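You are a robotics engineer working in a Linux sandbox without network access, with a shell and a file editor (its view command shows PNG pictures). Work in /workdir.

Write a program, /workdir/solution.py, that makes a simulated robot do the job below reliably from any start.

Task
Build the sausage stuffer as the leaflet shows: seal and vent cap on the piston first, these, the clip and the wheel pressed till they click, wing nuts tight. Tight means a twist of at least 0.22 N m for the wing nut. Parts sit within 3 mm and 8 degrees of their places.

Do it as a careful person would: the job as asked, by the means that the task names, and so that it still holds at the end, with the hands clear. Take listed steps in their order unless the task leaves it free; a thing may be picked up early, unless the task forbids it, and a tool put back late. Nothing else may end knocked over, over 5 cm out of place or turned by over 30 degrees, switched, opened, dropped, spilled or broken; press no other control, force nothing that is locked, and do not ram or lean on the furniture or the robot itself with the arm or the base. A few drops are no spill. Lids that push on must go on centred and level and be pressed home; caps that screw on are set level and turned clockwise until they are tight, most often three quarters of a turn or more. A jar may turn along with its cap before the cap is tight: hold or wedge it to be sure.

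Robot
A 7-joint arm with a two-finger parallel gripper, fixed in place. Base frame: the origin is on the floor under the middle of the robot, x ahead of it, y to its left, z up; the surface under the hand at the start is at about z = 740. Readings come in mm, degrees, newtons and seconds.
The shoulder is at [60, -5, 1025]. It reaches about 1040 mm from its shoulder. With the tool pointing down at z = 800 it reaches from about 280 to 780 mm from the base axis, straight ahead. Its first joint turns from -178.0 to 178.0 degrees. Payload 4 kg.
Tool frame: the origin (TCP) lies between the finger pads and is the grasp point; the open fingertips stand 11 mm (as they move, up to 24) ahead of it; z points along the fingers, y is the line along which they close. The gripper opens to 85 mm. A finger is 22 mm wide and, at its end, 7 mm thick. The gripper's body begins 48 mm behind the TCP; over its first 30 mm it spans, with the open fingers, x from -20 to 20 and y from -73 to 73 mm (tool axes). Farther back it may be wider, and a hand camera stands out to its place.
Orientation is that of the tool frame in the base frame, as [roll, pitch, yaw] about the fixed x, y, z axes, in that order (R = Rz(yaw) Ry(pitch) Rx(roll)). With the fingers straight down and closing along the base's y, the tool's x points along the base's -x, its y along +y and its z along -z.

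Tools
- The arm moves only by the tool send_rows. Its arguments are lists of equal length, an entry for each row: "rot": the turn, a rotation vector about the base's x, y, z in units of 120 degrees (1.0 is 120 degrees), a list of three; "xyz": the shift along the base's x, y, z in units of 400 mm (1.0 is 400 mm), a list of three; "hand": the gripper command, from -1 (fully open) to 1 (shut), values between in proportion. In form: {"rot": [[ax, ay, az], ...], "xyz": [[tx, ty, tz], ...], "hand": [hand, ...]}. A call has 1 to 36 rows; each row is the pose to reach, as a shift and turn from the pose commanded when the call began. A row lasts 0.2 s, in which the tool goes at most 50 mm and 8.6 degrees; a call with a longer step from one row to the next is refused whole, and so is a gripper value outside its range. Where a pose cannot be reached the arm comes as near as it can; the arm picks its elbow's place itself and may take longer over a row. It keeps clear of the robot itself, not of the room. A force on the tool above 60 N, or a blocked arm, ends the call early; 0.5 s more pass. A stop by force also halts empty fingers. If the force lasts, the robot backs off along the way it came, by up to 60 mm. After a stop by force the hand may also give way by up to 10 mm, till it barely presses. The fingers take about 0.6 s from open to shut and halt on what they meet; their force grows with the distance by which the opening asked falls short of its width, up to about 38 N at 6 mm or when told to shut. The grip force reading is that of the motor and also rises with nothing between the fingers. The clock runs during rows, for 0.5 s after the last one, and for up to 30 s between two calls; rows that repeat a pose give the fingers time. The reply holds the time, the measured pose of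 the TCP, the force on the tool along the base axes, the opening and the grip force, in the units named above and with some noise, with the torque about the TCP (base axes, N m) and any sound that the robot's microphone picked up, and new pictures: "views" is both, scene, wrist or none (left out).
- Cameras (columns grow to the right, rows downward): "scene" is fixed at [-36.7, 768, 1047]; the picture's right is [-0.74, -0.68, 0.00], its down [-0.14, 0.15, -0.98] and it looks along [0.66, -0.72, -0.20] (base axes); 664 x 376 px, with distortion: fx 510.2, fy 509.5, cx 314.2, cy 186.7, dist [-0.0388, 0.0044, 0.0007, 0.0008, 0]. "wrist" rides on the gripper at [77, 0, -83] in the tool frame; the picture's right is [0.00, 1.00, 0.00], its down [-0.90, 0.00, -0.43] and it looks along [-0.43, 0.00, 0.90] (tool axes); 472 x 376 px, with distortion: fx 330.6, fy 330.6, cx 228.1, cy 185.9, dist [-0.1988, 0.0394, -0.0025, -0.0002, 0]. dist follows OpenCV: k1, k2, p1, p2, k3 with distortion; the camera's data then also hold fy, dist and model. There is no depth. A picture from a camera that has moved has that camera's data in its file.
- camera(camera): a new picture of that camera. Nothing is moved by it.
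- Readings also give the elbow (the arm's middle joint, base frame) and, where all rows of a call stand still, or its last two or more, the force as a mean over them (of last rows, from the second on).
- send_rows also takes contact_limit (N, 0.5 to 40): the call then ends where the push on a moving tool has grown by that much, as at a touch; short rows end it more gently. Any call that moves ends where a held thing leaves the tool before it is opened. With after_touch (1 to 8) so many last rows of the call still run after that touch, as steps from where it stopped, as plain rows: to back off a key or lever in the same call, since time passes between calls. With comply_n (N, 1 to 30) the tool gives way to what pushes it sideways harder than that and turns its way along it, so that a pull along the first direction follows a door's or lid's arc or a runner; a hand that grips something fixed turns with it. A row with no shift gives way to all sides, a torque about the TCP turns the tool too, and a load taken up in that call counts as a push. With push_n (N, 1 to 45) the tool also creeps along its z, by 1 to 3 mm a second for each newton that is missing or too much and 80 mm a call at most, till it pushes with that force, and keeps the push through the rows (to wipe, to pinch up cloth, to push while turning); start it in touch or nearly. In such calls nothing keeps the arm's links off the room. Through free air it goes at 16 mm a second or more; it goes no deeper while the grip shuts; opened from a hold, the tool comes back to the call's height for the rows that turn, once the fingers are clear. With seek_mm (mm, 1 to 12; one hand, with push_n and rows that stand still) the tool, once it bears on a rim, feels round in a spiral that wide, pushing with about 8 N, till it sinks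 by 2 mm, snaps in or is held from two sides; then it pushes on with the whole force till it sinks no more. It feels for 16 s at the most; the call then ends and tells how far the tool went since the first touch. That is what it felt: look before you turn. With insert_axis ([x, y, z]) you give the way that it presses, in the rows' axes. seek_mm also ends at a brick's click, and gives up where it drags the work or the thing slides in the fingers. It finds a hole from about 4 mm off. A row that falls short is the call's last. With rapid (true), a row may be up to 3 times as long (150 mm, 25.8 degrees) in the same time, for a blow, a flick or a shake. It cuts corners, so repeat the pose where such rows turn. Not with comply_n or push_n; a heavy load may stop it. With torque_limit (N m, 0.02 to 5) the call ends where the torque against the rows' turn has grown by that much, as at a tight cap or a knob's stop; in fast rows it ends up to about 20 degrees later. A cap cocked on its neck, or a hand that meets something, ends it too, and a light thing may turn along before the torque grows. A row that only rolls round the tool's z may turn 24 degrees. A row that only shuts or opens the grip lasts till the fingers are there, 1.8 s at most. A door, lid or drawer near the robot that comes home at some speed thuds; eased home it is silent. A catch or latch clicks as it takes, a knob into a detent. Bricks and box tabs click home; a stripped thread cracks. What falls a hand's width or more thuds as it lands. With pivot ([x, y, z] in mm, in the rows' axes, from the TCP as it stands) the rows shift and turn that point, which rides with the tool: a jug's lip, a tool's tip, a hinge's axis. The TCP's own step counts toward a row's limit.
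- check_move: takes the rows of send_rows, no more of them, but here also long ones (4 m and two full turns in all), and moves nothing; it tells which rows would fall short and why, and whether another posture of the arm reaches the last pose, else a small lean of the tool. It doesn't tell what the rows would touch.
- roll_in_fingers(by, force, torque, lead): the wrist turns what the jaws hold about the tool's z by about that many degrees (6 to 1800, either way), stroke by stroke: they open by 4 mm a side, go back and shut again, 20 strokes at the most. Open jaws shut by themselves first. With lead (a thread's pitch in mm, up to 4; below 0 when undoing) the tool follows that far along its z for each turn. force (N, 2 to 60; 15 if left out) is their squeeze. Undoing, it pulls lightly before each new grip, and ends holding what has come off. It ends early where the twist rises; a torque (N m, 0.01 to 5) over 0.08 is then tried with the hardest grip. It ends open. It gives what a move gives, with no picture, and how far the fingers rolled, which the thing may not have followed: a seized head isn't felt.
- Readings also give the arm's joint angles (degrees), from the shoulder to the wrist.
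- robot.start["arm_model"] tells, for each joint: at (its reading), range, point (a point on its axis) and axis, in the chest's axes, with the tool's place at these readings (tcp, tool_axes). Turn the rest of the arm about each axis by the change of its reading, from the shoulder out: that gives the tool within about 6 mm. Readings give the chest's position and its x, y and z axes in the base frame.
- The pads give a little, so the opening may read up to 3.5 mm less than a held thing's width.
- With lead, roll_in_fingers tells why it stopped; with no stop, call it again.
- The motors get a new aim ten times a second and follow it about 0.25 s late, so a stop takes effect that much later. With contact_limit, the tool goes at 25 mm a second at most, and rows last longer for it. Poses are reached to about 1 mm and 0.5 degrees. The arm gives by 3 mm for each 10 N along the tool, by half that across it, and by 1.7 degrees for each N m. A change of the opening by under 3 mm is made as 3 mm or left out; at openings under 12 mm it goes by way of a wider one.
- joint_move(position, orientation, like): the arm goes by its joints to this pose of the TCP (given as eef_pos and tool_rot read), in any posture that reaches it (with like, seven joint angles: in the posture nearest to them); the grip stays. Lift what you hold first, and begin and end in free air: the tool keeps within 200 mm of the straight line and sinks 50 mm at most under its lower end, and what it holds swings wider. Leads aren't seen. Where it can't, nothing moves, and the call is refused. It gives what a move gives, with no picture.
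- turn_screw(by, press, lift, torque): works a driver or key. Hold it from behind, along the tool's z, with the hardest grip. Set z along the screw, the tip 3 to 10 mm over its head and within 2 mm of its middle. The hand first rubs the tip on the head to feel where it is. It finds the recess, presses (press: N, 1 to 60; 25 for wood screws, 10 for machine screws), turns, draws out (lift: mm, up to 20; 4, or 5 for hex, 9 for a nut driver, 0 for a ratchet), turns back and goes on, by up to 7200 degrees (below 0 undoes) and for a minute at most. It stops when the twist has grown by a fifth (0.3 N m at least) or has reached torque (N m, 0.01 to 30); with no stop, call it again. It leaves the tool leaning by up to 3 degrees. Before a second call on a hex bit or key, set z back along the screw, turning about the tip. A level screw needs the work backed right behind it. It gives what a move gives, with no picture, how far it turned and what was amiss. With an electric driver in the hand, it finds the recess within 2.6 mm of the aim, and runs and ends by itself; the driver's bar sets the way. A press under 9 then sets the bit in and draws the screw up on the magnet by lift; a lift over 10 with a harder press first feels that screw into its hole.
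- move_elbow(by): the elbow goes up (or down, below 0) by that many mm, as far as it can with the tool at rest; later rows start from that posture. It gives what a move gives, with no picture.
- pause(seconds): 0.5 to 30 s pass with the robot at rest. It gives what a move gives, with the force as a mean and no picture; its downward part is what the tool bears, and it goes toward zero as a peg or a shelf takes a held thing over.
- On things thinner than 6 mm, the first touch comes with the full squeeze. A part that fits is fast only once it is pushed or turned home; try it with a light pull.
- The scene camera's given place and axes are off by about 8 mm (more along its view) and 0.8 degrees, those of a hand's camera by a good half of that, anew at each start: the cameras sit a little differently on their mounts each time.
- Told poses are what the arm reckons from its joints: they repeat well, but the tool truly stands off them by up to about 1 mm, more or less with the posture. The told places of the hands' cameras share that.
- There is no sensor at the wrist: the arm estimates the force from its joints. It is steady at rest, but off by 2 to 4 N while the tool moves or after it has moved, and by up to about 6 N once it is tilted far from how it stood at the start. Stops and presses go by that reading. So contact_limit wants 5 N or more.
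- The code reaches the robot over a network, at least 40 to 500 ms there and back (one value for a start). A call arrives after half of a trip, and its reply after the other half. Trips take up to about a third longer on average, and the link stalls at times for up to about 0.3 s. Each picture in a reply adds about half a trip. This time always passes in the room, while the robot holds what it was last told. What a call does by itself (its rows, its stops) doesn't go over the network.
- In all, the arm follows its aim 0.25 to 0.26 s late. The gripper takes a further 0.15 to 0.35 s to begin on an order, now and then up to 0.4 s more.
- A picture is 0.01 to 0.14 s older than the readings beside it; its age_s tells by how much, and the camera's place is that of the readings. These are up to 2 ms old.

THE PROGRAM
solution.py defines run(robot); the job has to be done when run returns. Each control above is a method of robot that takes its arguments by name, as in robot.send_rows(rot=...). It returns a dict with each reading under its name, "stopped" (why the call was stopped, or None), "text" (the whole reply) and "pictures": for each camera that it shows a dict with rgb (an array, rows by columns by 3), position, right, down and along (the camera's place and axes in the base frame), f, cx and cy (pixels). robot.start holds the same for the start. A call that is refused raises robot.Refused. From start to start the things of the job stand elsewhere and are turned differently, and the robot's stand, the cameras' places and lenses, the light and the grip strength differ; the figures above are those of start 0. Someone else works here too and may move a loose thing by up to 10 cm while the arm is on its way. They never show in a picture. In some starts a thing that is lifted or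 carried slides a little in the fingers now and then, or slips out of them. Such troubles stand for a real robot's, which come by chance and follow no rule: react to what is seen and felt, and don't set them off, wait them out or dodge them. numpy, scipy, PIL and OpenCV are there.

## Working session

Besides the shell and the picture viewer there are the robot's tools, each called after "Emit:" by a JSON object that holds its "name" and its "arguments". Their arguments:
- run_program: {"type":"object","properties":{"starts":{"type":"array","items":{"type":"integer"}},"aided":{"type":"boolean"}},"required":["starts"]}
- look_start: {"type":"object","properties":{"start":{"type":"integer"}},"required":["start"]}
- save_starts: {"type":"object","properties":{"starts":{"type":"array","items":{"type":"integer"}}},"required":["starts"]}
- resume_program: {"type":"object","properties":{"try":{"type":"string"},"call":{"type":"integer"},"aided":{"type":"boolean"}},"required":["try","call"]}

Start 0 reads:
t: 0.0
eef_pos: [444.7, -117.1, 1067.4]
tool_rot: [180.0, 0.0, -179.9]
contact_force: [0.0, 0.0, 0.0]
ft_torque: [0.0, 0.0, 0.0]
finger_gap: 85.2
gripper_force: 0.0
joint angles: [-0.7, 12.9, 21.1, 88.5, -4.7, 79.5, -157.8]
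elbow: [156.0, -7.1, 1435.0]
chest position: [-0.2, -0.2, 1024.8]
chest axes: [[1.0, 0.0004, 0.0], [-0.0004, 1.0, 0.0], [0.0, 0.0, 1.0]]
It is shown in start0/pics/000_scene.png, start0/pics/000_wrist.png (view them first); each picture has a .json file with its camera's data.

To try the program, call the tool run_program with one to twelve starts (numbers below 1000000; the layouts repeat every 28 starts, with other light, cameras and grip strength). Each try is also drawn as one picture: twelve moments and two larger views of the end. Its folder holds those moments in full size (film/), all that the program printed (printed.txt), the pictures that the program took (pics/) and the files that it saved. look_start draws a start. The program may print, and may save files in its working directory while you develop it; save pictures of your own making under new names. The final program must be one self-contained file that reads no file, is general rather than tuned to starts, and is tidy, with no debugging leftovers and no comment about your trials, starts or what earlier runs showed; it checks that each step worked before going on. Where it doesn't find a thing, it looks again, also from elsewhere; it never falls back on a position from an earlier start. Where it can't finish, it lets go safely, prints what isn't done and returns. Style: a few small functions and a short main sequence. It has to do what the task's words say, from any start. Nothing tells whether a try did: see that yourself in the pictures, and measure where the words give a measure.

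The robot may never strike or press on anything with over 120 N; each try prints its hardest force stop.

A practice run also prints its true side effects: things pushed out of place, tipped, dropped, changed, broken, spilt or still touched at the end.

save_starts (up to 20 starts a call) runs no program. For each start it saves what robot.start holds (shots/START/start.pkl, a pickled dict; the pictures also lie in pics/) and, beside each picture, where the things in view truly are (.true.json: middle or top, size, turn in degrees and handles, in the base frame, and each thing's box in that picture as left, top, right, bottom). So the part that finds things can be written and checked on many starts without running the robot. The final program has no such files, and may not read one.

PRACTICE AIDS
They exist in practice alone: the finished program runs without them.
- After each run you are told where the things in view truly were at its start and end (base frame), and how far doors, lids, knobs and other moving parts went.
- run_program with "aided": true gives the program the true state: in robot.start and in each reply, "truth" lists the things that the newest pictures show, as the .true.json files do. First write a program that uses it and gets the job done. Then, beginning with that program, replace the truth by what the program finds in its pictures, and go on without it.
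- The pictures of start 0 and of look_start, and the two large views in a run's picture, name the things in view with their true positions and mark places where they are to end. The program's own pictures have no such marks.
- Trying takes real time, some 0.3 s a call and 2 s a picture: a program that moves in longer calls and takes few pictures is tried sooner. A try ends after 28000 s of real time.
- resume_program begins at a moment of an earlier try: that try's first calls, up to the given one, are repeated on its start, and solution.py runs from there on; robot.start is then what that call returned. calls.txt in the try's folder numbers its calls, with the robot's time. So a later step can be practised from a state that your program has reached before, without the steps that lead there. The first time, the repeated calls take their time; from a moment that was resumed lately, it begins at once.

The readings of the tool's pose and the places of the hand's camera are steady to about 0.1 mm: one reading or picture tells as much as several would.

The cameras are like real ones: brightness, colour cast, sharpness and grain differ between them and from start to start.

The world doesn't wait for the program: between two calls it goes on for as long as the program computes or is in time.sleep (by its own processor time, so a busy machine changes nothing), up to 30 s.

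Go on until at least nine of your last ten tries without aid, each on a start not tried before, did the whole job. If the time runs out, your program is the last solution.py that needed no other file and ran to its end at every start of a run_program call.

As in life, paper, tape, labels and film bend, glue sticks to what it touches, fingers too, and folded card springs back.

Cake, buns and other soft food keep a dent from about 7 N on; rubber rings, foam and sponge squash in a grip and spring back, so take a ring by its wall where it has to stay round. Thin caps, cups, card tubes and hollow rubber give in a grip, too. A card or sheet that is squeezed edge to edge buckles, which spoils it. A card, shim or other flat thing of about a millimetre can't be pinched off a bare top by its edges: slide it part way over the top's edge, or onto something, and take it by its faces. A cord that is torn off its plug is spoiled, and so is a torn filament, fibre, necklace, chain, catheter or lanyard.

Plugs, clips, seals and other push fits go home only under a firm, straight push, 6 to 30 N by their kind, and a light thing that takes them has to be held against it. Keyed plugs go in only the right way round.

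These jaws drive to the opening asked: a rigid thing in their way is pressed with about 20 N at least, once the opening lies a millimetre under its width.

```bash
cd /workdir; ls -laR . | head -50; cat start0/pics/*.json; nproc; free -g; python3 -V; pip list 2>/dev/null
```

```text
.:
total 16
drwxr-xr-x  4 agent agent 4096 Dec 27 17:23 .
drwxr-xr-x 22 root  root  4096 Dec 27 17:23 ..
drwxr-xr-x  2 agent agent 4096 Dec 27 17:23 pics
drwxr-xr-x  3 agent agent 4096 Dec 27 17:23 start0

./pics:
total 8
drwxr-xr-x 2 agent agent 4096 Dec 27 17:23 .
drwxr-xr-x 4 agent agent 4096 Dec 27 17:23 ..

./start0:
total 12
drwxr-xr-x 3 agent agent 4096 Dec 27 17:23 .
drwxr-xr-x 4 agent agent 4096 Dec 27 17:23 ..
drwxr-xr-x 2 agent agent 4096 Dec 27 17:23 pics

./start0/pics:
total 604
drwxr-xr-x 2 agent agent   4096 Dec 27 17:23 .
drwxr-xr-x 3 agent agent   4096 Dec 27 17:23 ..
-rw-r--r-- 1 agent agent    275 Jan  1  1970 000_scene.json
-rw-r--r-- 1 agent agent 353814 Jan  1  1970 000_scene.png
-rw-r--r-- 1 agent agent    275 Jan  1  1970 000_wrist.json
-rw-r--r-- 1 agent agent 241666 Jan  1  1970 000_wrist.png
{"position": [-36.7, 768.0, 1047.0], "right": [-0.7372, -0.6757, 0.0], "down": [-0.1375, 0.1501, -0.9791], "along": [0.6615, -0.7218, -0.2036], "f": 510.2, "cx": 314.2, "cy": 186.7, "fy": 509.5, "dist": [-0.0388, 0.0044, 0.0007, 0.0008, 0], "model": "radial", "age_s": 0.098}{"position": [368.2, -117.0, 1150.2], "right": [-0.002, 1.0, -0.0014], "down": [0.9027, 0.0023, 0.4304], "along": [0.4304, -0.0004, -0.9027], "f": 330.6, "cx": 228.1, "cy": 185.9, "fy": 330.6, "dist": [-0.1988, 0.0394, -0.0025, -0.0002, 0], "model": "radial", "age_s": 0.087}2
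               total        used        free      shared  buff/cache   available
Mem:               3           0           3           0           0           3
Swap:              0           0           0
Python 3.13.15
```

View /workdir/start0/pics/000_scene.png

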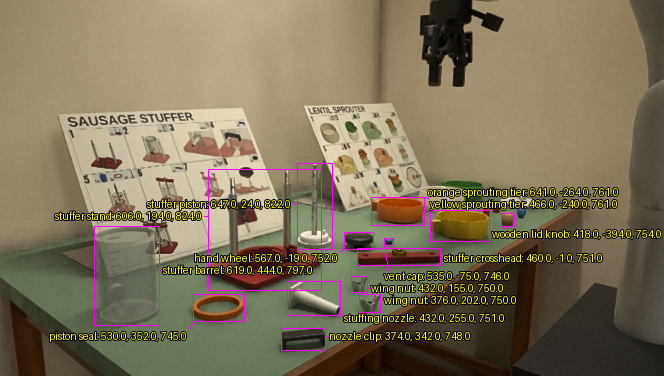

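View /workdir/start0/pics/000_wrist.png

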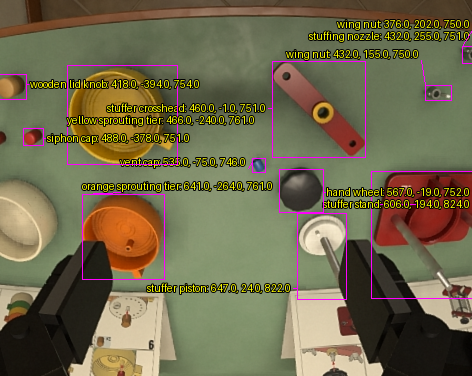

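Emit:
{"name": "save_starts", "arguments": {"starts": [0,1,2,3,4,5,6,7,8,9,10,11,12,13,14,15,16,17,18,19]}}

```text
shots/0: start.pkl, pics/000_scene.true.json, pics/000_wrist.true.json
shots/1: start.pkl, pics/000_scene.true.json, pics/000_wrist.true.json
shots/2: start.pkl, pics/000_scene.true.json, pics/000_wrist.true.json
shots/3: start.pkl, pics/000_scene.true.json, pics/000_wrist.true.json
shots/4: start.pkl, pics/000_scene.true.json, pics/000_wrist.true.json
shots/5: start.pkl, pics/000_scene.true.json, pics/000_wrist.true.json
shots/6: start.pkl, pics/000_scene.true.json, pics/000_wrist.true.json
shots/7: start.pkl, pics/000_scene.true.json, pics/000_wrist.true.json
shots/8: start.pkl, pics/000_scene.true.json, pics/000_wrist.true.json
shots/9: start.pkl, pics/000_scene.true.json, pics/000_wrist.true.json
shots/10: start.pkl, pics/000_scene.true.json, pics/000_wrist.true.json
shots/11: start.pkl, pics/000_scene.true.json, pics/000_wrist.true.json
shots/12: start.pkl, pics/000_scene.true.json, pics/000_wrist.true.json
shots/13: start.pkl, pics/000_scene.true.json, pics/000_wrist.true.json
shots/14: start.pkl, pics/000_scene.true.json, pics/000_wrist.true.json
shots/15: start.pkl, pics/000_scene.true.json, pics/000_wrist.true.json
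shots/16: start.pkl, pics/000_scene.true.json, pics/000_wrist.true.json
shots/17: start.pkl, pics/000_scene.true.json, pics/000_wrist.true.json
shots/18: start.pkl, pics/000_scene.true.json, pics/000_wrist.true.json
shots/19: start.pkl, pics/000_scene.true.json, pics/000_wrist.true.json
```

Emit:
{"name": "look_start", "arguments": {"start": 1}}

```text
t: 0.0
eef_pos: [304.2, 363.2, 1076.5]
tool_rot: [179.9, 0.0, -180.0]
contact_force: [0.0, 0.0, 0.0]
ft_torque: [0.0, 0.0, 0.0]
finger_gap: 85.2
gripper_force: 0.0
joint angles: [57.0, 17.3, 1.7, 80.1, -0.6, 82.5, 124.7]
elbow: [133.0, 102.0, 1425.9]
chest position: [0.1, 0.1, 1024.7]
chest axes: [[1.0, 0.0004, 0.0], [-0.0004, 1.0, 0.0], [0.0, 0.0, 1.0]]
pictures: runs/002_start1/pics/000_scene.png, runs/002_start1/pics/000_wrist.png
```

```bash
cd /workdir; ls -R shots/0 runs; cat shots/0/pics/000_scene.true.json; echo; cat shots/0/pics/000_wrist.true.json; python3 -c "
import pickle
d=pickle.load(open('shots/0/start.pkl','rb'))
for k,v in d.items():
    if k=='pictures':
        for c,p in v.items():
            print(c,{a:(b if a!='rgb' else b.shape) for a,b in p.items()})
    else: print(k,repr(v))
"
```

```text
runs:
002_start1

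runs/002_start1:
pics

runs/002_start1/pics:
000_scene.json
000_scene.png
000_wrist.json
000_wrist.png

shots/0:
pics
start.pkl

shots/0/pics:
000_scene.json
000_scene.png
000_scene.true.json
000_wrist.json
000_wrist.png
000_wrist.true.json
{"time_s": 0.0, "things": [{"name": "stuffer stand", "centre": [606.0, 194.0, 824.0], "size": [170.0, 122.0, 169.0], "yaw": -89.0, "tilt": 0, "foot_top_z": [740.0, 909.0], "box": [208, 169, 321, 290]}, {"name": "stuffer barrel", "centre": [619.0, 444.0, 797.0], "size": [78.0, 89.0, 115.0], "yaw": 85.0, "tilt": 0, "foot_top_z": [740.0, 855.0], "box": [94, 226, 159, 325]}, {"name": "stuffing nozzle", "centre": [432.0, 255.0, 751.0], "size": [32.0, 72.0, 32.0], "yaw": -78.0, "tilt": 8, "foot_top_z": [731.0, 772.0], "box": [287, 281, 340, 315]}, {"name": "stuffer piston", "centre": [647.0, 24.0, 822.0], "size": [70.0, 70.0, 164.0], "yaw": -140.0, "tilt": 0, "foot_top_z": [740.0, 904.0], "box": [297, 163, 332, 249]}, {"name": "stuffer crosshead", "centre": [460.0, -1.0, 751.0], "size": [152.0, 28.0, 22.0], "yaw": -132.0, "tilt": 0, "foot_top_z": [740.0, 762.0], "box": [357, 248, 440, 265]}, {"name": "nozzle clip", "centre": [374.0, 342.0, 748.0], "size": [52.0, 17.0, 17.0], "yaw": 55.0, "tilt": 0, "foot_top_z": [740.0, 757.0], "box": [281, 328, 325, 350]}, {"name": "piston seal", "centre": [530.0, 352.0, 745.0], "size": [71.0, 71.0, 10.0], "yaw": -66.0, "tilt": 0, "foot_top_z": [740.0, 749.0], "box": [193, 294, 244, 321]}, {"name": "vent cap", "centre": [535.0, -75.0, 746.0], "size": [13.0, 13.0, 16.0], "yaw": -151.0, "tilt": 88, "foot_top_z": [740.0, 753.0], "box": [384, 238, 393, 245]}, {"name": "wing nut", "centre": [432.0, 155.0, 750.0], "size": [36.0, 17.0, 20.0], "yaw": 88.0, "tilt": 0, "foot_top_z": [740.0, 760.0], "box": [351, 276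, 367, 292]}, {"name": "wing nut", "centre": [376.0, 202.0, 750.0], "size": [36.0, 17.0, 20.0], "yaw": -103.0, "tilt": 0, "foot_top_z": [740.0, 760.0], "box": [359, 294, 380, 312]}, {"name": "hand wheel", "centre": [567.0, -19.0, 752.0], "size": [58.0, 58.0, 25.0], "yaw": 125.0, "tilt": 0, "foot_top_z": [740.0, 765.0], "box": [344, 232, 373, 249]}, {"name": "yellow sprouting tier", "centre": [466.0, -240.0, 761.0], "size": [130.0, 110.0, 42.0], "yaw": 61.0, "tilt": 0, "foot_top_z": [740.0, 782.0], "box": [430, 210, 489, 241]}, {"name": "orange sprouting tier", "centre": [641.0, -264.0, 761.0], "size": [130.0, 110.0, 42.0], "yaw": 11.0, "tilt": 0, "foot_top_z": [740.0, 782.0], "box": [371, 197, 424, 225]}, {"name": "siphon cap", "centre": [488.0, -378.0, 751.0], "size": [18.0, 18.0, 22.0], "yaw": -89.0, "tilt": 0, "foot_top_z": [740.0, 762.0]}, {"name": "wooden lid knob", "centre": [418.0, -394.0, 754.0], "size": [26.0, 26.0, 28.0], "yaw": -89.0, "tilt": 0, "foot_top_z": [740.0, 768.0], "box": [501, 213, 514, 226]}]}
{"time_s": 0.0, "things": [{"name": "stuffer stand", "centre": [606.0, 194.0, 824.0], "size": [170.0, 122.0, 169.0], "yaw": -89.0, "tilt": 0, "foot_top_z": [740.0, 909.0], "box": [371, 171, 493, 298]}, {"name": "stuffer barrel", "centre": [619.0, 444.0, 797.0], "size": [78.0, 89.0, 115.0], "yaw": 85.0, "tilt": 0, "foot_top_z": [740.0, 855.0]}, {"name": "stuffing nozzle", "centre": [432.0, 255.0, 751.0], "size": [32.0, 72.0, 32.0], "yaw": -78.0, "tilt": 8, "foot_top_z": [731.0, 772.0], "box": [477, 91, 491, 128]}, {"name": "stuffer piston", "centre": [647.0, 24.0, 822.0], "size": [70.0, 70.0, 164.0], "yaw": -140.0, "tilt": 0, "foot_top_z": [740.0, 904.0], "box": [297, 213, 346, 299]}, {"name": "stuffer crosshead", "centre": [460.0, -1.0, 751.0], "size": [152.0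, 28.0, 22.0], "yaw": -132.0, "tilt": 0, "foot_top_z": [740.0, 762.0], "box": [272, 61, 365, 157]}, {"name": "nozzle clip", "centre": [374.0, 342.0, 748.0], "size": [52.0, 17.0, 17.0], "yaw": 55.0, "tilt": 0, "foot_top_z": [740.0, 757.0]}, {"name": "piston seal", "centre": [530.0, 352.0, 745.0], "size": [71.0, 71.0, 10.0], "yaw": -66.0, "tilt": 0, "foot_top_z": [740.0, 749.0]}, {"name": "vent cap", "centre": [535.0, -75.0, 746.0], "size": [13.0, 13.0, 16.0], "yaw": -151.0, "tilt": 88, "foot_top_z": [740.0, 753.0], "box": [252, 158, 265, 172]}, {"name": "wing nut", "centre": [432.0, 155.0, 750.0], "size": [36.0, 17.0, 20.0], "yaw": 88.0, "tilt": 0, "foot_top_z": [740.0, 760.0], "box": [425, 85, 451, 100]}, {"name": "wing nut", "centre": [376.0, 202.0, 750.0], "size": [36.0, 17.0, 20.0], "yaw": -103.0, "tilt": 0, "foot_top_z": [740.0, 760.0], "box": [462, 46, 486, 63]}, {"name": "hand wheel", "centre": [567.0, -19.0, 752.0], "size": [58.0, 58.0, 25.0], "yaw": 125.0, "tilt": 0, "foot_top_z": [740.0, 765.0], "box": [279, 169, 323, 212]}, {"name": "yellow sprouting tier", "centre": [466.0, -240.0, 761.0], "size": [130.0, 110.0, 42.0], "yaw": 61.0, "tilt": 0, "foot_top_z": [740.0, 782.0], "box": [67, 65, 177, 164]}, {"name": "orange sprouting tier", "centre": [641.0, -264.0, 761.0], "size": [130.0, 110.0, 42.0], "yaw": 11.0, "tilt": 0, "foot_top_z": [740.0, 782.0], "box": [82, 194, 164, 279]}, {"name": "siphon cap", "centre": [488.0, -378.0, 751.0], "size": [18.0, 18.0, 22.0], "yaw": -89.0, "tilt": 0, "foot_top_z": [740.0, 762.0], "box": [23, 128, 43, 145]}, {"name": "wooden lid knob", "centre": [418.0, -394.0, 754.0], "size": [26.0, 26.0, 28.0], "yaw": -89.0, "tilt": 0, "foot_top_z": [740.0, 768.0], "box": [-4, 74, 26, 99]}]}stopped None
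text 't: 0.0\neef_pos: [444.7, -117.1, 1067.4]\ntool_rot: [180.0, 0.0, -179.9]\ncontact_force: [0.0, 0.0, 0.0]\nft_torque: [0.0, 0.0, 0.0]\nfinger_gap: 85.2\ngripper_force: 0.0\njoint angles: [-0.7, 12.9, 21.1, 88.5, -4.7, 79.5, -157.8]\nelbow: [156.0, -7.1, 1435.0]\nchest position: [-0.2, -0.2, 1024.8]\nchest axes: [[1.0, 0.0004, 0.0], [-0.0004, 1.0, 0.0], [0.0, 0.0, 1.0]]'
t 0.0
eef_pos [444.7, -117.1, 1067.4]
tool_rot [180.0, 0.0, -179.9]
contact_force [0.0, 0.0, 0.0]
ft_torque [0.0, 0.0, 0.0]
finger_gap 85.2
gripper_force 0.0
joint angles [-0.7, 12.9, 21.1, 88.5, -4.7, 79.5, -157.8]
elbow [156.0, -7.1, 1435.0]
chest position [-0.2, -0.2, 1024.8]
chest axes [[1.0, 0.0004, 0.0], [-0.0004, 1.0, 0.0], [0.0, 0.0, 1.0]]
scene {'position': array([ -36.7,  768. , 1047. ]), 'right': array([-0.7372, -0.6757,  0.    ]), 'down': array([-0.1375,  0.1501, -0.9791]), 'along': array([ 0.6615, -0.7218, -0.2036]), 'f': 510.2, 'cx': 314.2, 'cy': 186.7, 'fy': 509.5, 'dist': array([-0.0388,  0.0044,  0.0007,  0.0008,  0.    ]), 'model': 'radial', 'age_s': 0.098, 'rgb': (376, 664, 3)}
wrist {'position': array([ 368.2, -117. , 1150.2]), 'right': array([-0.002 ,  1.    , -0.0014]), 'down': array([0.9027, 0.0023, 0.4304]), 'along': array([ 4.304e-01, -4.000e-04, -9.027e-01]), 'f': 330.6, 'cx': 228.1, 'cy': 185.9, 'fy': 330.6, 'dist': array([-0.1988,  0.0394, -0.0025, -0.0002,  0.    ]), 'model': 'radial', 'age_s': 0.087, 'rgb': (376, 472, 3)}
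arm_model {'at': [-0.66, 12.86, 21.11, 88.47, -4.65, 79.49, -157.81], 'range': [[-175.0, 175.0], [-126.0, 126.0], [-175.0, 175.0], [2.0, 145.0], [-175.0, 175.0], [-117.0, 117.0], [-175.0, 175.0]], 'point': [[60.0, 0.0, -128.4], [59.9, -5.4, 0.0], [106.7, -12.3, 205.1], [155.8, -6.9, 409.7], [347.9, -78.3, 371.4], [444.5, -117.4, 352.1], [444.7, -117.3, 184.7]], 'axis': [[0.0, 0.0, 1.0], [0.0116, 0.9999, 0.0], [-0.2225, 0.0026, -0.9749], [0.362, 0.9287, -0.0801], [-0.9109, 0.3707, 0.1815], [0.3769, 0.9263, -0.0004], [-0.0007, 0.0007, 1.0]], 'slides': [False, False, False, False, False, False, False], 'tcp': [444.8, -117.4, 42.6], 'tool_axes': [[-1.0, -0.0009, -0.0007], [-0.0009, 1.0, -0.0007], [0.0007, -0.0007, -1.0]]}
```

View /workdir/runs/002_start1/pics/000_scene.png

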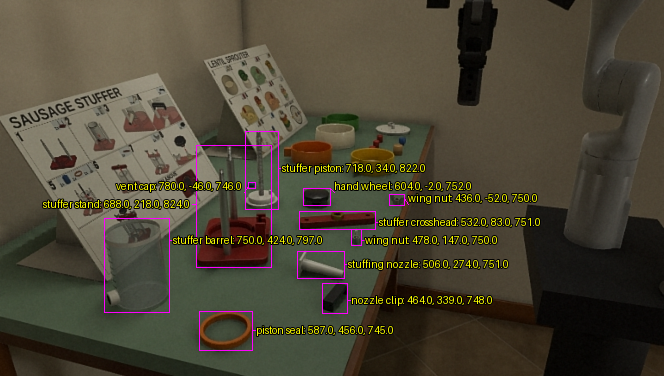

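View /workdir/runs/002_start1/pics/000_wrist.png

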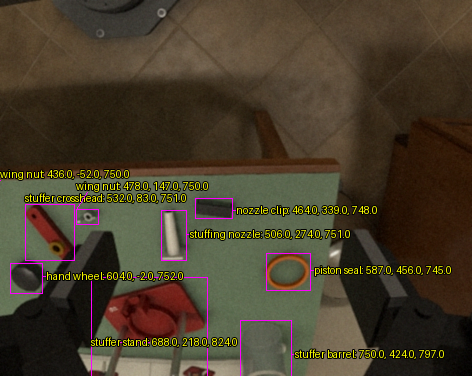

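Emit:
{"name": "save_starts", "arguments": {"starts": [20,21,22,23,24,25,26,27]}}

```text
shots/20: start.pkl, pics/000_scene.true.json, pics/000_wrist.true.json
shots/21: start.pkl, pics/000_scene.true.json, pics/000_wrist.true.json
shots/22: start.pkl, pics/000_scene.true.json, pics/000_wrist.true.json
shots/23: start.pkl, pics/000_scene.true.json, pics/000_wrist.true.json
shots/24: start.pkl, pics/000_scene.true.json, pics/000_wrist.true.json
shots/25: start.pkl, pics/000_scene.true.json, pics/000_wrist.true.json
shots/26: start.pkl, pics/000_scene.true.json, pics/000_wrist.true.json
shots/27: start.pkl, pics/000_scene.true.json, pics/000_wrist.true.json
```

```bash
cd /workdir; mkdir -p dev tmp; cat > dev/mont.py <<'E'
import pickle,numpy as np,cv2,json
ims=[]
for s in range(28):
    d=pickle.load(open(f'shots/{s}/start.pkl','rb'))
    im=d['pictures']['scene']['rgb'][:,:,::-1].copy()
    cv2.putText(im,str(s),(5,25),0,0.9,(0,255,255),2)
    ims.append(im)
    print(s,d['eef_pos'],d['tool_rot'],im.shape,d['pictures']['wrist']['rgb'].shape,d['pictures']['wrist']['f'],d['pictures']['scene']['position'])
for k in range(0,28,9):
    sub=ims[k:k+9]
    while len(sub)<9: sub.append(np.zeros_like(ims[0]))
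    cv2.imwrite(f'tmp/m{k}.png',np.vstack([np.hstack(sub[i:i+3]) for i in (0,3,6)]))
E
python3 dev/mont.py
```

```text
0 [444.7, -117.1, 1067.4] [180.0, 0.0, -179.9] (376, 664, 3) (376, 472, 3) 330.6 [ -36.7  768.  1047. ]
1 [304.2, 363.2, 1076.5] [179.9, 0.0, -180.0] (376, 664, 3) (376, 472, 3) 330.6 [ 302.8  948.2 1182.2]
2 [507.6, -194.4, 1046.2] [180.0, 0.0, -180.0] (376, 664, 3) (376, 472, 3) 330.6 [-299.3 1066.7 1135. ]
3 [475.9, 39.0, 1027.0] [180.0, 0.0, -180.0] (376, 664, 3) (376, 472, 3) 330.6 [ 208.6 1076.1 1145. ]
4 [436.5, -101.2, 1086.5] [-180.0, 0.0, -180.0] (376, 664, 3) (376, 472, 3) 330.6 [ 197.  -487.1 1279.3]
5 [161.9, 339.6, 1097.4] [180.0, 0.0, 180.0] (376, 664, 3) (376, 472, 3) 330.6 [ 270.  -520.1 1158.1]
6 [111.6, 446.0, 1032.0] [179.9, 0.1, -179.9] (376, 664, 3) (376, 472, 3) 330.6 [ -77.7  980.5 1113.5]
7 [476.1, -49.9, 1064.8] [179.9, 0.1, 179.8] (376, 664, 3) (376, 472, 3) 330.6 [ 208.4  979.3 1239. ]
8 [338.9, 311.2, 1086.0] [-180.0, 0.0, -179.9] (376, 664, 3) (376, 472, 3) 330.6 [ 173.1 1051.1 1118.2]
9 [234.2, 395.9, 1089.2] [179.9, 0.0, -180.0] (376, 664, 3) (376, 472, 3) 330.6 [ 177.  -338.1 1239.3]
10 [315.2, 333.4, 1046.4] [-180.0, 0.0, 180.0] (376, 664, 3) (376, 472, 3) 330.6 [ 275.4 1331.6 1337.2]
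11 [515.4, 169.5, 1017.1] [-180.0, 0.0, -180.0] (376, 664, 3) (376, 472, 3) 330.6 [ 110.1 -584.2 1095.9]
12 [191.8, 461.3, 993.9] [180.0, 0.0, 180.0] (376, 664, 3) (376, 472, 3) 330.6 [ 117.9 -333.8 1235.3]
13 [500.5, 128.6, 1036.2] [-179.9, 0.1, -180.0] (376, 664, 3) (376, 472, 3) 330.6 [ 238.  -288.4 1218.5]
14 [419.2, 188.9, 1059.8] [180.0, 0.0, 180.0] (376, 664, 3) (376, 472, 3) 330.6 [ 198.1 -308.8 1187.3]
15 [459.4, -22.5, 1083.8] [-180.0, 0.0, 180.0] (376, 664, 3) (376, 472, 3) 330.6 [  45.7 -344.6 1166.7]
16 [277.7, 334.3, 1014.7] [-180.0, 0.0, -179.9] (376, 664, 3) (376, 472, 3) 330.6 [ -50.8  880.7 1243.7]
17 [443.4, 121.0, 1097.7] [179.9, -0.1, 179.9] (376, 664, 3) (376, 472, 3) 330.6 [ 265.5 -586.4 1162.4]
18 [395.1, 154.5, 1009.7] [180.0, 0.1, 180.0] (376, 664, 3) (376, 472, 3) 330.6 [ -61.9  928.8 1243.1]
19 [430.1, 161.8, 1044.9] [179.8, 0.0, 180.0] (376, 664, 3) (376, 472, 3) 330.6 [ -41.6  940.5 1209. ]
20 [437.5, -277.4, 1055.4] [180.0, 0.0, -180.0] (376, 664, 3) (376, 472, 3) 330.6 [  36.7 -573.5 1113.3]
21 [215.4, 418.1, 1081.8] [179.9, -0.1, 180.0] (376, 664, 3) (376, 472, 3) 330.6 [ 231.8 -424.  1161.4]
22 [427.5, -32.8, 1094.5] [180.0, 0.1, 180.0] (376, 664, 3) (376, 472, 3) 330.6 [ 279.2 1105.6 1129.3]
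23 [494.9, 34.8, 999.7] [180.0, 0.1, 180.0] (376, 664, 3) (376, 472, 3) 330.6 [ 210.5 1062.7 1093.1]
24 [347.7, 301.1, 1011.7] [180.0, 0.0, -180.0] (376, 664, 3) (376, 472, 3) 330.6 [ 315.  -533.4 1069.4]
25 [309.2, 340.8, 1004.3] [-180.0, 0.1, 180.0] (376, 664, 3) (376, 472, 3) 330.6 [ 121.7 1270.2 1172.5]
26 [270.7, 318.8, 1024.1] [-180.0, 0.0, 180.0] (376, 664, 3) (376, 472, 3) 330.6 [  97.3 -430.2 1121.8]
27 [103.4, 448.0, 995.1] [180.0, 0.0, -180.0] (376, 664, 3) (376, 472, 3) 330.6 [ 207.2 -342.6 1265.2]
```

View /workdir/tmp/m0.png

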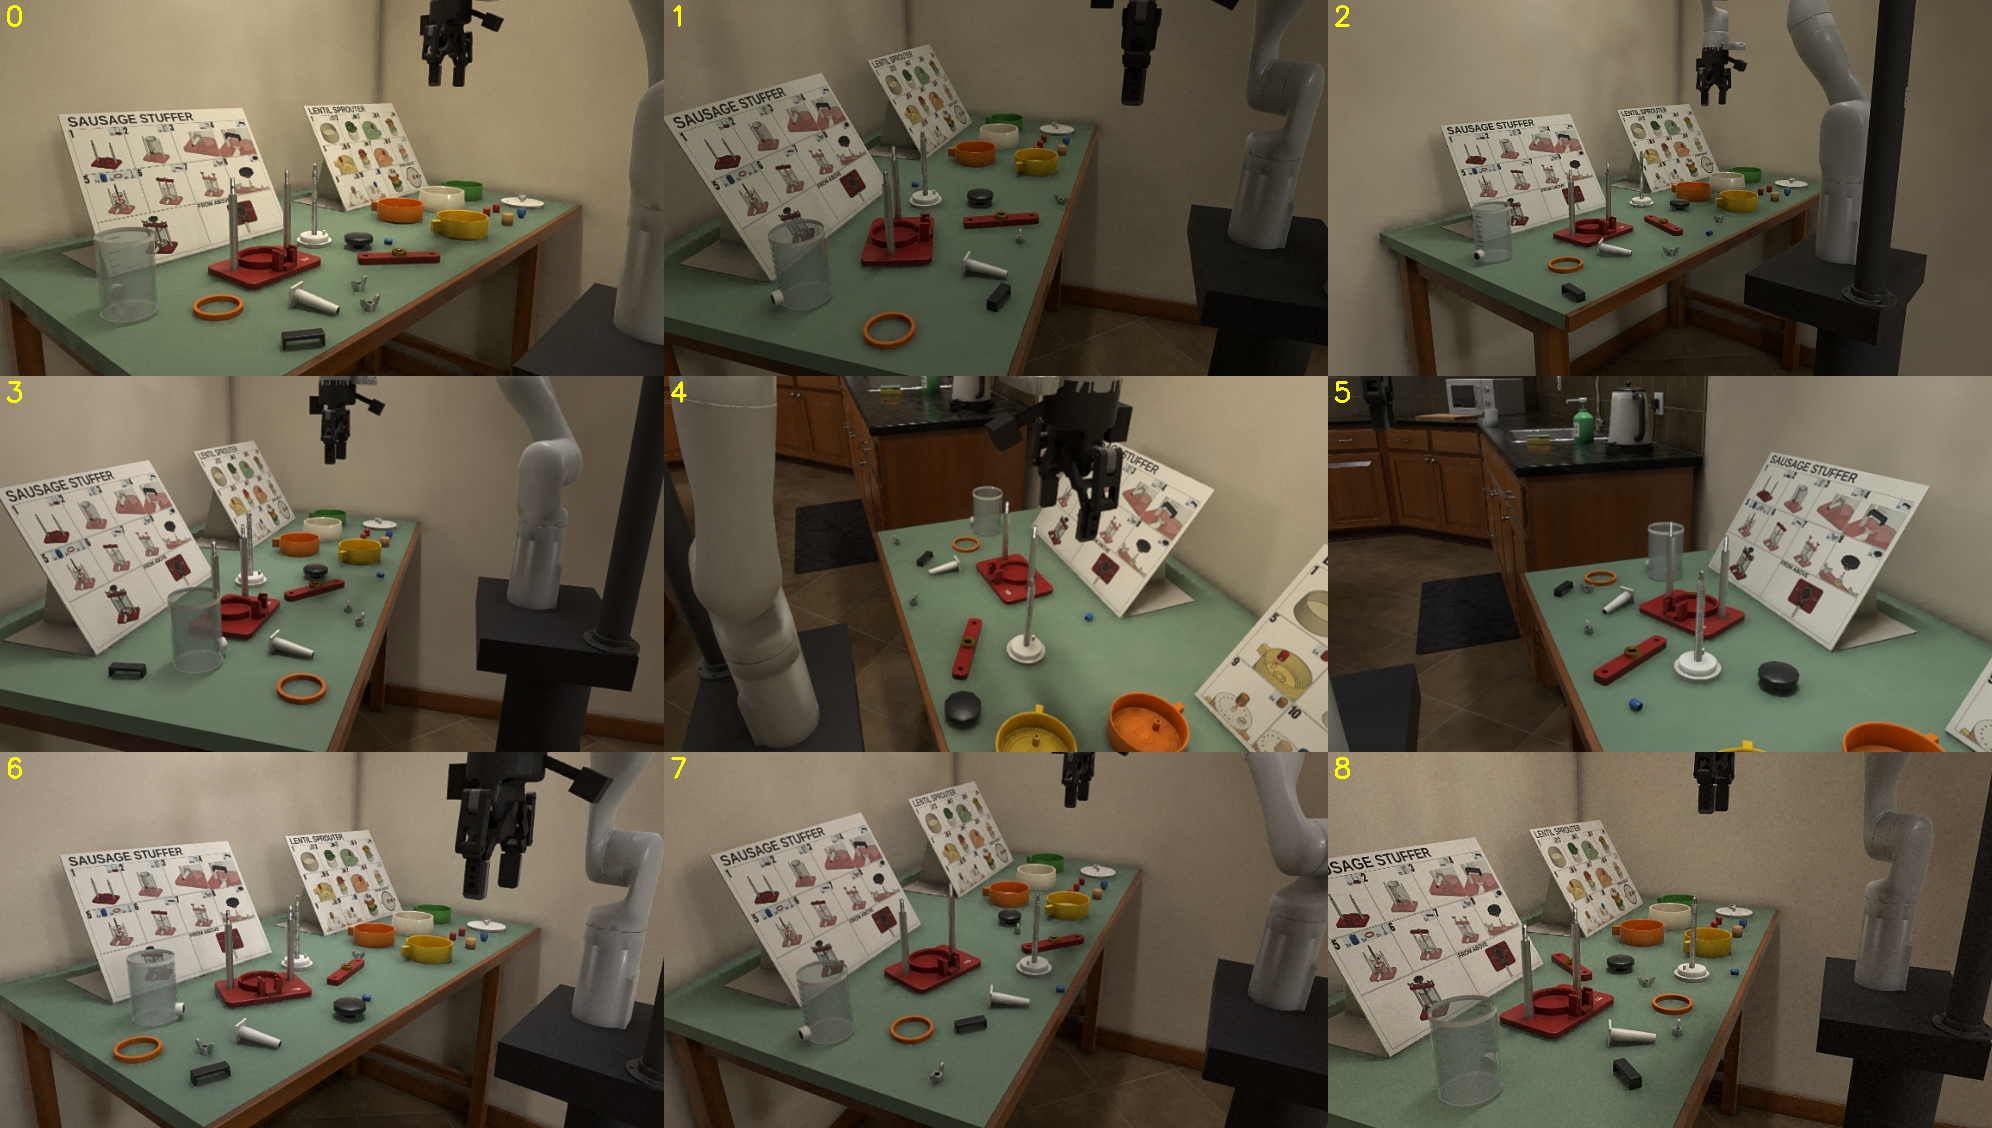

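View /workdir/tmp/m9.png

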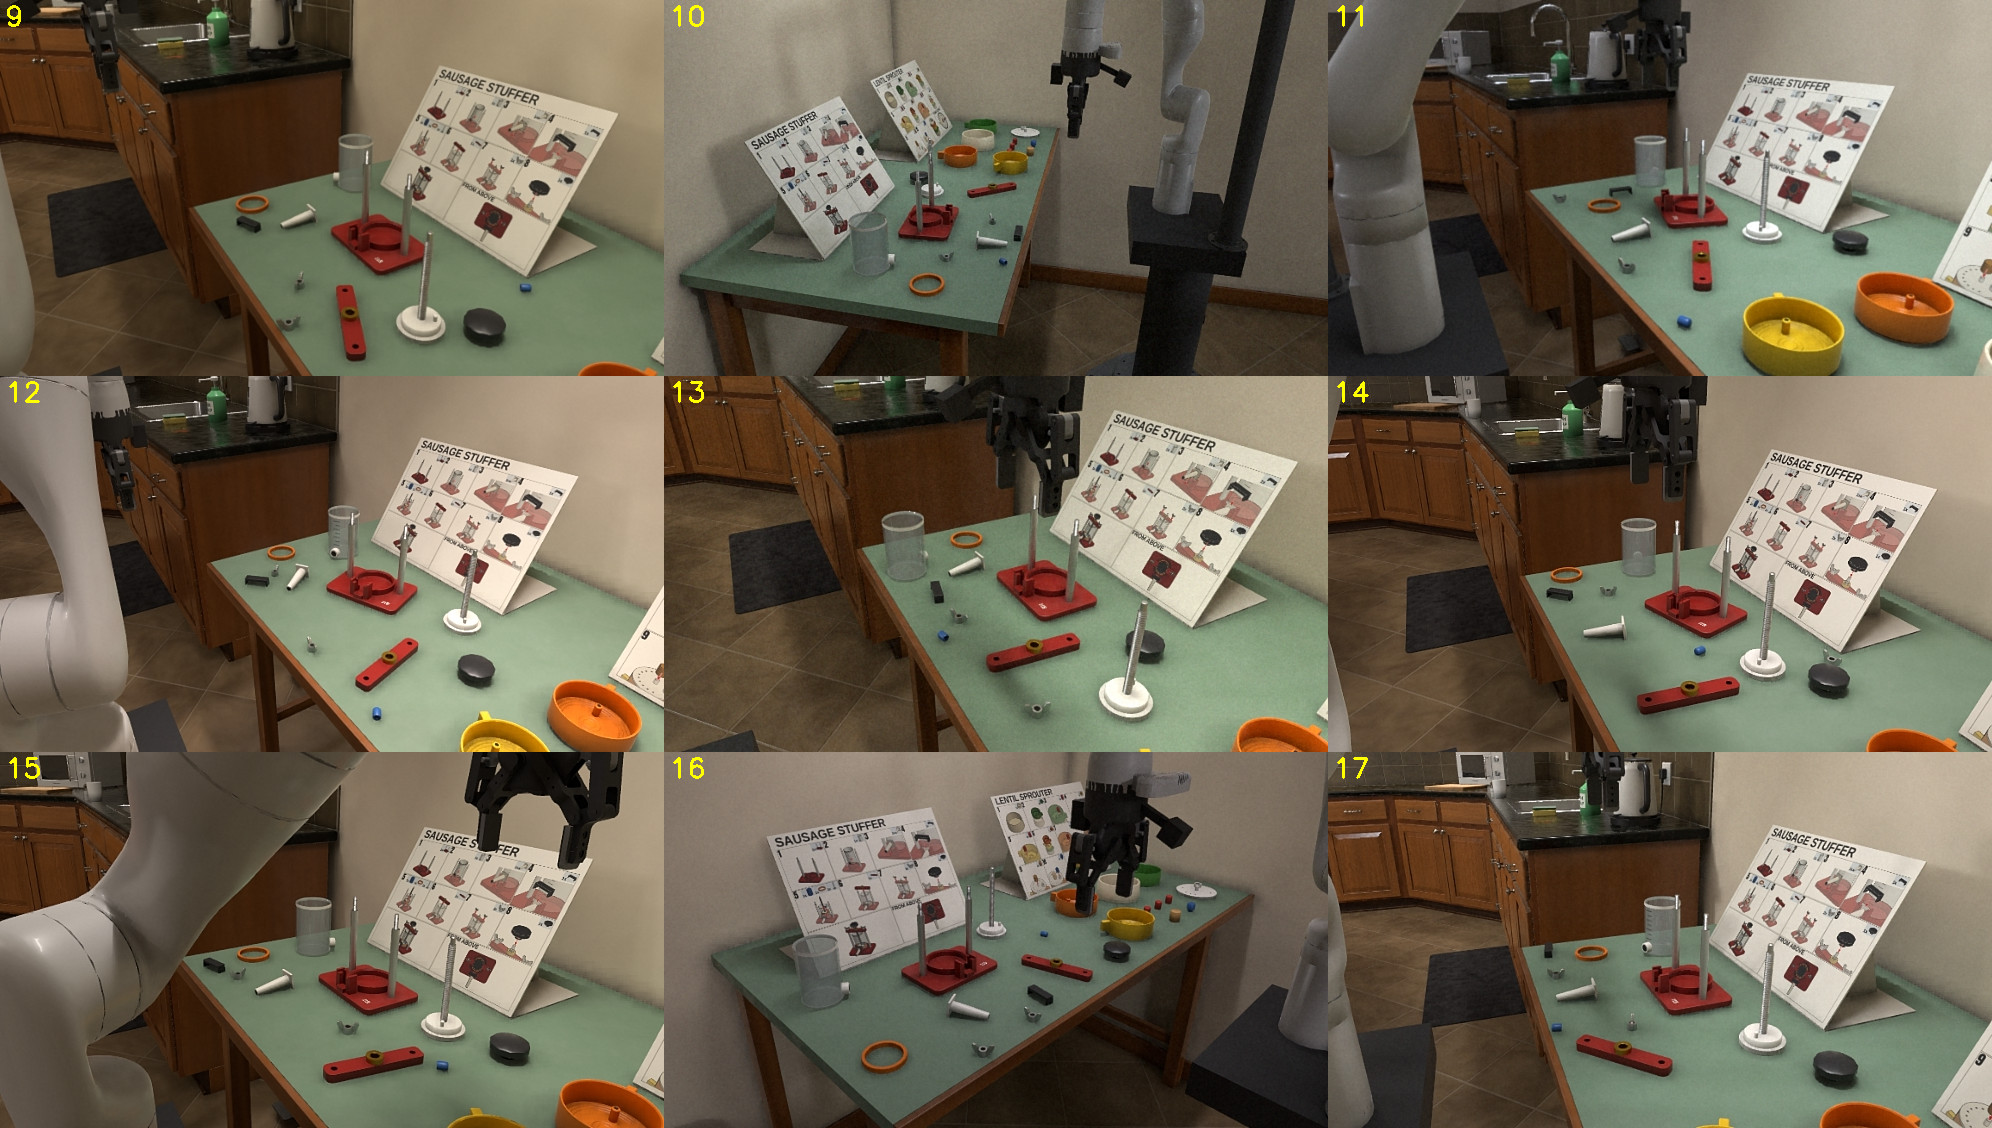

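```bash
cd /workdir; cat > dev/lay.py <<'E'
import json
for s in range(28):
    T={}
    for c in ('scene','wrist'):
        for t in json.load(open(f'shots/{s}/pics/000_{c}.true.json'))['things']:
            T[(t['name'],tuple(t['centre']))]=t
    out=[]
    for (n,c),t in T.items():
        if any(k in n for k in('stuff','nozzle','piston','vent','wing','wheel')):
            out.append(f"{n.split()[-1]}({c[0]:.0f},{c[1]:.0f},{c[2]:.0f};{t['yaw']:.0f}"+(f" t{t['tilt']}" if t['tilt'] else '')+")")
    print(s,' '.join(out))
import collections
S=collections.defaultdict(set)
for s in range(28):
    for c in ('scene','wrist'):
        for t in json.load(open(f'shots/{s}/pics/000_{c}.true.json'))['things']:
            S[t['name']].add(tuple(t['size']))
for k,v in S.items(): print(k,v)
E
python3 dev/lay.py
```

```text
0 stand(606,194,824;-89) barrel(619,444,797;85) nozzle(432,255,751;-78 t8) piston(647,24,822;-140) crosshead(460,-1,751;-132) clip(374,342,748;55) seal(530,352,745;-66) cap(535,-75,746;-151 t88) nut(432,155,750;88) nut(376,202,750;-103) wheel(567,-19,752;125)
1 stand(688,218,824;-69) barrel(750,424,797;149) nozzle(506,274,751;-87 t8) piston(718,34,822;-149) crosshead(532,83,751;-153) clip(464,339,748;-99) seal(587,456,745;134) cap(780,-46,746;12 t88) nut(478,147,750;-74) nut(436,-52,750;-23) wheel(604,-2,752;9)
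2 stand(570,229,824;-89) barrel(622,481,797;-168) nozzle(434,298,751;-60 t8) piston(665,-61,822;-70) crosshead(477,75,751;160) clip(345,500,748;170) seal(463,414,745;154) cap(352,52,746;95 t88) nut(395,-58,750;76) nut(341,221,750;-134) wheel(550,-95,752;28)
3 stand(606,264,824;-89) barrel(588,437,797;-29) nozzle(459,368,751;-95 t8) piston(658,76,822;-151) crosshead(503,89,751;54) clip(673,508,748;-167) seal(411,469,745;-8) cap(386,-56,746;164 t88) nut(378,223,750;-104) nut(412,167,750;107) wheel(531,-10,752;39)
4 stand(537,257,824;-85) barrel(559,513,797;-140) nozzle(395,337,751;-88 t8) piston(469,30,822;25) crosshead(371,69,751;-119) clip(363,397,748;48) seal(481,440,745;13) cap(630,77,746;-150 t88) nut(312,507,750;105) nut(303,237,750;54) wheel(320,-68,752;98)
5 stand(642,224,824;-64) barrel(673,435,797;-150) nozzle(521,303,751;-57 t8) piston(569,49,822;44) crosshead(485,107,751;30) clip(440,414,748;-132) seal(531,453,745;34) cap(451,-5,746;-66 t88) nut(486,398,750;131) nut(445,225,750;84) wheel(661,-24,752;133)
6 stand(598,317,824;-117) barrel(643,524,797;-48) nozzle(445,473,751;-71 t8) piston(654,154,822;-134) crosshead(536,122,751;-77) clip(420,588,748;-108) seal(561,614,745;-19) cap(419,216,746;-156 t88) nut(484,547,750;9) nut(583,14,750;-166) wheel(403,292,752;-169)
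7 stand(686,176,824;-108) barrel(731,443,797;159) nozzle(497,232,751;-69 t8) piston(502,87,822;70) crosshead(501,-39,751;-132) clip(526,328,748;46) seal(609,378,745;-111) cap(427,149,746;17 t88) nut(512,464,750;91) nut(601,-72,750;-73) wheel(643,-126,752;-54)
8 stand(577,356,824;-100) barrel(566,596,797;3) nozzle(426,408,751;-65 t8) piston(415,105,822;55) crosshead(660,160,751;144) clip(394,502,748;-42) seal(408,260,745;-86) cap(336,62,746;-162 t88) nut(369,357,750;-83) nut(483,187,750;43) wheel(564,123,752;-141)
9 stand(641,300,824;-89) barrel(736,548,797;-129) nozzle(542,444,751;-89 t8) piston(566,84,822;-48) crosshead(481,142,751;-114) clip(451,481,748;115) seal(491,564,745;92) cap(770,71,746;143 t88) nut(455,259,750;47) nut(398,178,750;-14) wheel(638,31,752;48)
10 stand(657,251,824;-84) barrel(710,470,797;-72) nozzle(484,321,751;-79 t8) piston(714,71,822;-134) crosshead(548,16,751;-141) clip(432,258,748;-86) seal(575,512,745;-41) cap(443,390,746;145 t88) nut(507,206,750;122) nut(567,405,750;36) wheel(777,-6,752;95)
11 stand(601,199,824;-107) barrel(636,439,797;137) nozzle(436,134,751;-91 t8) piston(654,31,822;-140) crosshead(488,-21,751;-122) clip(525,381,748;175) seal(458,315,745;-53) cap(381,-147,746;116 t88) nut(383,397,750;135) nut(378,21,750;113) wheel(753,-82,752;52)
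12 stand(633,304,824;-68) barrel(684,496,797;-61) nozzle(509,422,751;-55 t8) piston(706,114,822;-130) crosshead(509,96,751;15) clip(432,466,748;-43) seal(548,571,745;-1) cap(422,18,746;-128 t88) nut(486,483,750;-141) nut(420,201,750;85) wheel(613,2,752;7)
13 stand(676,335,824;-89) barrel(475,519,797;113) nozzle(574,465,751;-85 t8) piston(623,49,822;27) crosshead(563,187,751;176) clip(492,409,748;-102) seal(632,588,745;-40) cap(454,286,746;-75 t88) nut(496,319,750;117) nut(505,84,750;-17) wheel(719,119,752;-30)
14 stand(610,423,824;-71) barrel(593,664,797;161) nozzle(423,405,751;-109 t8) piston(619,216,822;-145) crosshead(478,193,751;-5) clip(388,587,748;-42) seal(428,686,745;-139) cap(548,291,746;12 t88) nut(484,563,750;158) nut(727,182,750;-83) wheel(679,137,752;-127)
15 stand(570,371,824;-89) barrel(588,599,797;68) nozzle(415,453,751;-85 t8) piston(596,190,822;-141) crosshead(436,157,751;171) clip(350,602,748;-72) seal(450,629,745;-60) cap(521,108,746;135 t88) nut(377,535,750;-171) nut(457,259,750;141) wheel(633,88,752;-150)
16 stand(641,300,824;-89) barrel(724,536,797;-34) nozzle(495,380,751;-60 t8) piston(717,105,822;-127) crosshead(496,137,751;16) clip(448,244,748;-6) seal(498,557,745;-169) cap(619,27,746;16 t88) nut(402,437,750;38) nut(411,308,750;-176) wheel(446,-8,752;90)
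17 stand(606,194,824;-89) barrel(634,398,797;-69) nozzle(411,226,751;-93 t8) piston(650,-11,822;-152) crosshead(437,17,751;-46) clip(395,462,748;-100) seal(483,422,745;-95) cap(358,126,746;-11 t88) nut(475,95,750;-108) nut(391,328,750;162) wheel(700,-118,752;58)
18 stand(535,335,824;-89) barrel(582,550,797;58) nozzle(380,411,751;-80 t8) piston(576,176,822;-149) crosshead(404,175,751;-147) clip(327,235,748;19) seal(437,563,745;-135) cap(358,326,746;94 t88) nut(504,-1,750;-14) nut(390,274,750;-50) wheel(463,55,752;52)
19 stand(612,243,824;-80) barrel(644,521,797;70) nozzle(425,356,751;-121 t8) piston(582,32,822;-58) crosshead(407,85,751;110) clip(413,516,748;-163) seal(519,418,745;92) cap(545,106,746;-85 t88) nut(376,463,750;-37) nut(411,190,750;-71) wheel(396,-51,752;-16)
20 stand(630,149,824;-74) barrel(669,354,797;131) nozzle(504,273,751;-73 t8) piston(683,-1,822;-149) crosshead(518,-67,751;-77) clip(439,318,748;53) seal(545,397,745;51) cap(514,54,746;50 t88) nut(542,19,750;-40) nut(406,363,750;176) wheel(765,-96,752;53)
21 stand(617,307,824;-81) barrel(639,579,797;147) nozzle(422,441,751;-100 t8) piston(688,62,822;-162) crosshead(530,170,751;-33) clip(385,324,748;-57) seal(525,494,745;-54) cap(512,102,746;70 t88) nut(448,276,750;-8) nut(465,84,750;-33) wheel(381,36,752;162)
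22 stand(590,256,824;-88) barrel(649,497,797;78) nozzle(469,364,751;-81 t8) piston(647,105,822;-149) crosshead(572,12,751;126) clip(500,450,748;-48) seal(416,516,745;-3) cap(500,102,746;38 t88) nut(371,193,750;-144) nut(464,131,750;8) wheel(391,-23,752;-20)
23 stand(538,252,824;-125) barrel(572,460,797;-50) nozzle(387,412,751;-75 t8) piston(567,51,822;-76) crosshead(394,75,751;-40) clip(374,279,748;-16) seal(349,505,745;124) cap(479,79,746;-95 t88) nut(327,45,750;66) nut(357,-3,750;-68) wheel(493,-34,752;163)
24 stand(598,252,824;-97) barrel(591,475,797;-50) nozzle(441,330,751;-51 t8) piston(704,19,822;-136) crosshead(454,176,751;123) clip(523,409,748;-164) seal(484,526,745;86) cap(513,-54,746;30 t88) nut(381,146,750;-51) nut(409,73,750;-69) wheel(526,41,752;-167)
25 stand(712,229,824;-89) barrel(778,442,797;-58) nozzle(569,324,751;-97 t8) piston(518,187,822;-28) crosshead(579,55,751;46) clip(496,491,748;93) seal(620,460,745;74) cap(499,362,746;167 t88) nut(671,377,750;-116) nut(459,33,750;51) wheel(772,-58,752;46)
26 stand(570,300,824;-89) barrel(591,490,797;-57) nozzle(427,413,751;-110 t8) piston(598,112,822;-136) crosshead(480,113,751;-132) clip(361,498,748;38) seal(501,567,745;-25) cap(576,20,746;-162 t88) nut(363,310,750;101) nut(359,84,750;71) wheel(706,20,752;103)
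27 stand(612,355,824;-99) barrel(660,596,797;-72) nozzle(438,424,751;-68 t8) piston(434,281,822;-147) crosshead(442,119,751;120) clip(443,605,748;-110) seal(492,540,745;-42) cap(584,94,746;-16 t88) nut(400,509,750;56) nut(361,437,750;-59) wheel(678,123,752;-102)
stuffer stand {(170.0, 122.0, 169.0)}
stuffer barrel {(78.0, 89.0, 115.0)}
stuffing nozzle {(32.0, 72.0, 32.0)}
stuffer piston {(70.0, 70.0, 164.0)}
stuffer crosshead {(152.0, 28.0, 22.0)}
nozzle clip {(52.0, 17.0, 17.0)}
piston seal {(71.0, 71.0, 10.0)}
vent cap {(13.0, 13.0, 16.0)}
wing nut {(36.0, 17.0, 20.0)}
hand wheel {(58.0, 58.0, 25.0)}
yellow sprouting tier {(130.0, 110.0, 42.0)}
orange sprouting tier {(130.0, 110.0, 42.0)}
siphon cap {(18.0, 18.0, 22.0)}
wooden lid knob {(26.0, 26.0, 28.0)}
sprouter catch bowl {(120.0, 120.0, 50.0)}
leaflet {(420.0, 193.0, 265.0)}
```

```bash
cd /workdir; grep -l leaflet shots/*/pics/*.true.json; python3 - <<'E'
import json,glob
for f in sorted(glob.glob('/workdir/shots/*/pics/*.true.json')):
    for t in json.load(open(f))['things']:
        if t['name']=='leaflet': print(f,t)
E
python3 -c "
import cv2,scipy,numpy,PIL;print(cv2.__version__,scipy.__version__,numpy.__version__,PIL.__version__)"; python3 -c "import matplotlib" ; python3 -c "import mujoco"; which gcc g++ cc
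```

```text
shots/11/pics/000_scene.true.json
shots/11/pics/000_wrist.true.json
shots/23/pics/000_scene.true.json
shots/23/pics/000_wrist.true.json
/workdir/shots/11/pics/000_scene.true.json {'name': 'leaflet', 'centre': [854.0, 197.0, 873.0], 'size': [420.0, 193.0, 265.0], 'yaw': -89.0, 'tilt': 0, 'foot_top_z': [740.0, 1005.0], 'box': [369, 73, 568, 234]}
/workdir/shots/11/pics/000_wrist.true.json {'name': 'leaflet', 'centre': [854.0, 197.0, 873.0], 'size': [420.0, 193.0, 265.0], 'yaw': -89.0, 'tilt': 0, 'foot_top_z': [740.0, 1005.0], 'box': [69, 276, 408, 397]}
/workdir/shots/23/pics/000_scene.true.json {'name': 'leaflet', 'centre': [783.0, 268.0, 873.0], 'size': [420.0, 193.0, 265.0], 'yaw': -89.0, 'tilt': 0, 'foot_top_z': [740.0, 1005.0], 'box': [-33, 89, 194, 299]}
/workdir/shots/23/pics/000_wrist.true.json {'name': 'leaflet', 'centre': [783.0, 268.0, 873.0], 'size': [420.0, 193.0, 265.0], 'yaw': -89.0, 'tilt': 0, 'foot_top_z': [740.0, 1005.0], 'box': [244, 239, 491, 407]}
4.12.0 1.16.1 2.3.5 12.3.0Traceback (most recent call last):
  File "<string>", line 1, in <module>
    import matplotlib
ModuleNotFoundError: No module named 'matplotlib'
which: no gcc in (/usr/local/sbin:/usr/local/bin:/usr/sbin:/usr/bin:/sbin:/bin)
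which: no g++ in (/usr/local/sbin:/usr/local/bin:/usr/sbin:/usr/bin:/sbin:/bin)
which: no cc in (/usr/local/sbin:/usr/local/bin:/usr/sbin:/usr/bin:/sbin:/bin)
```

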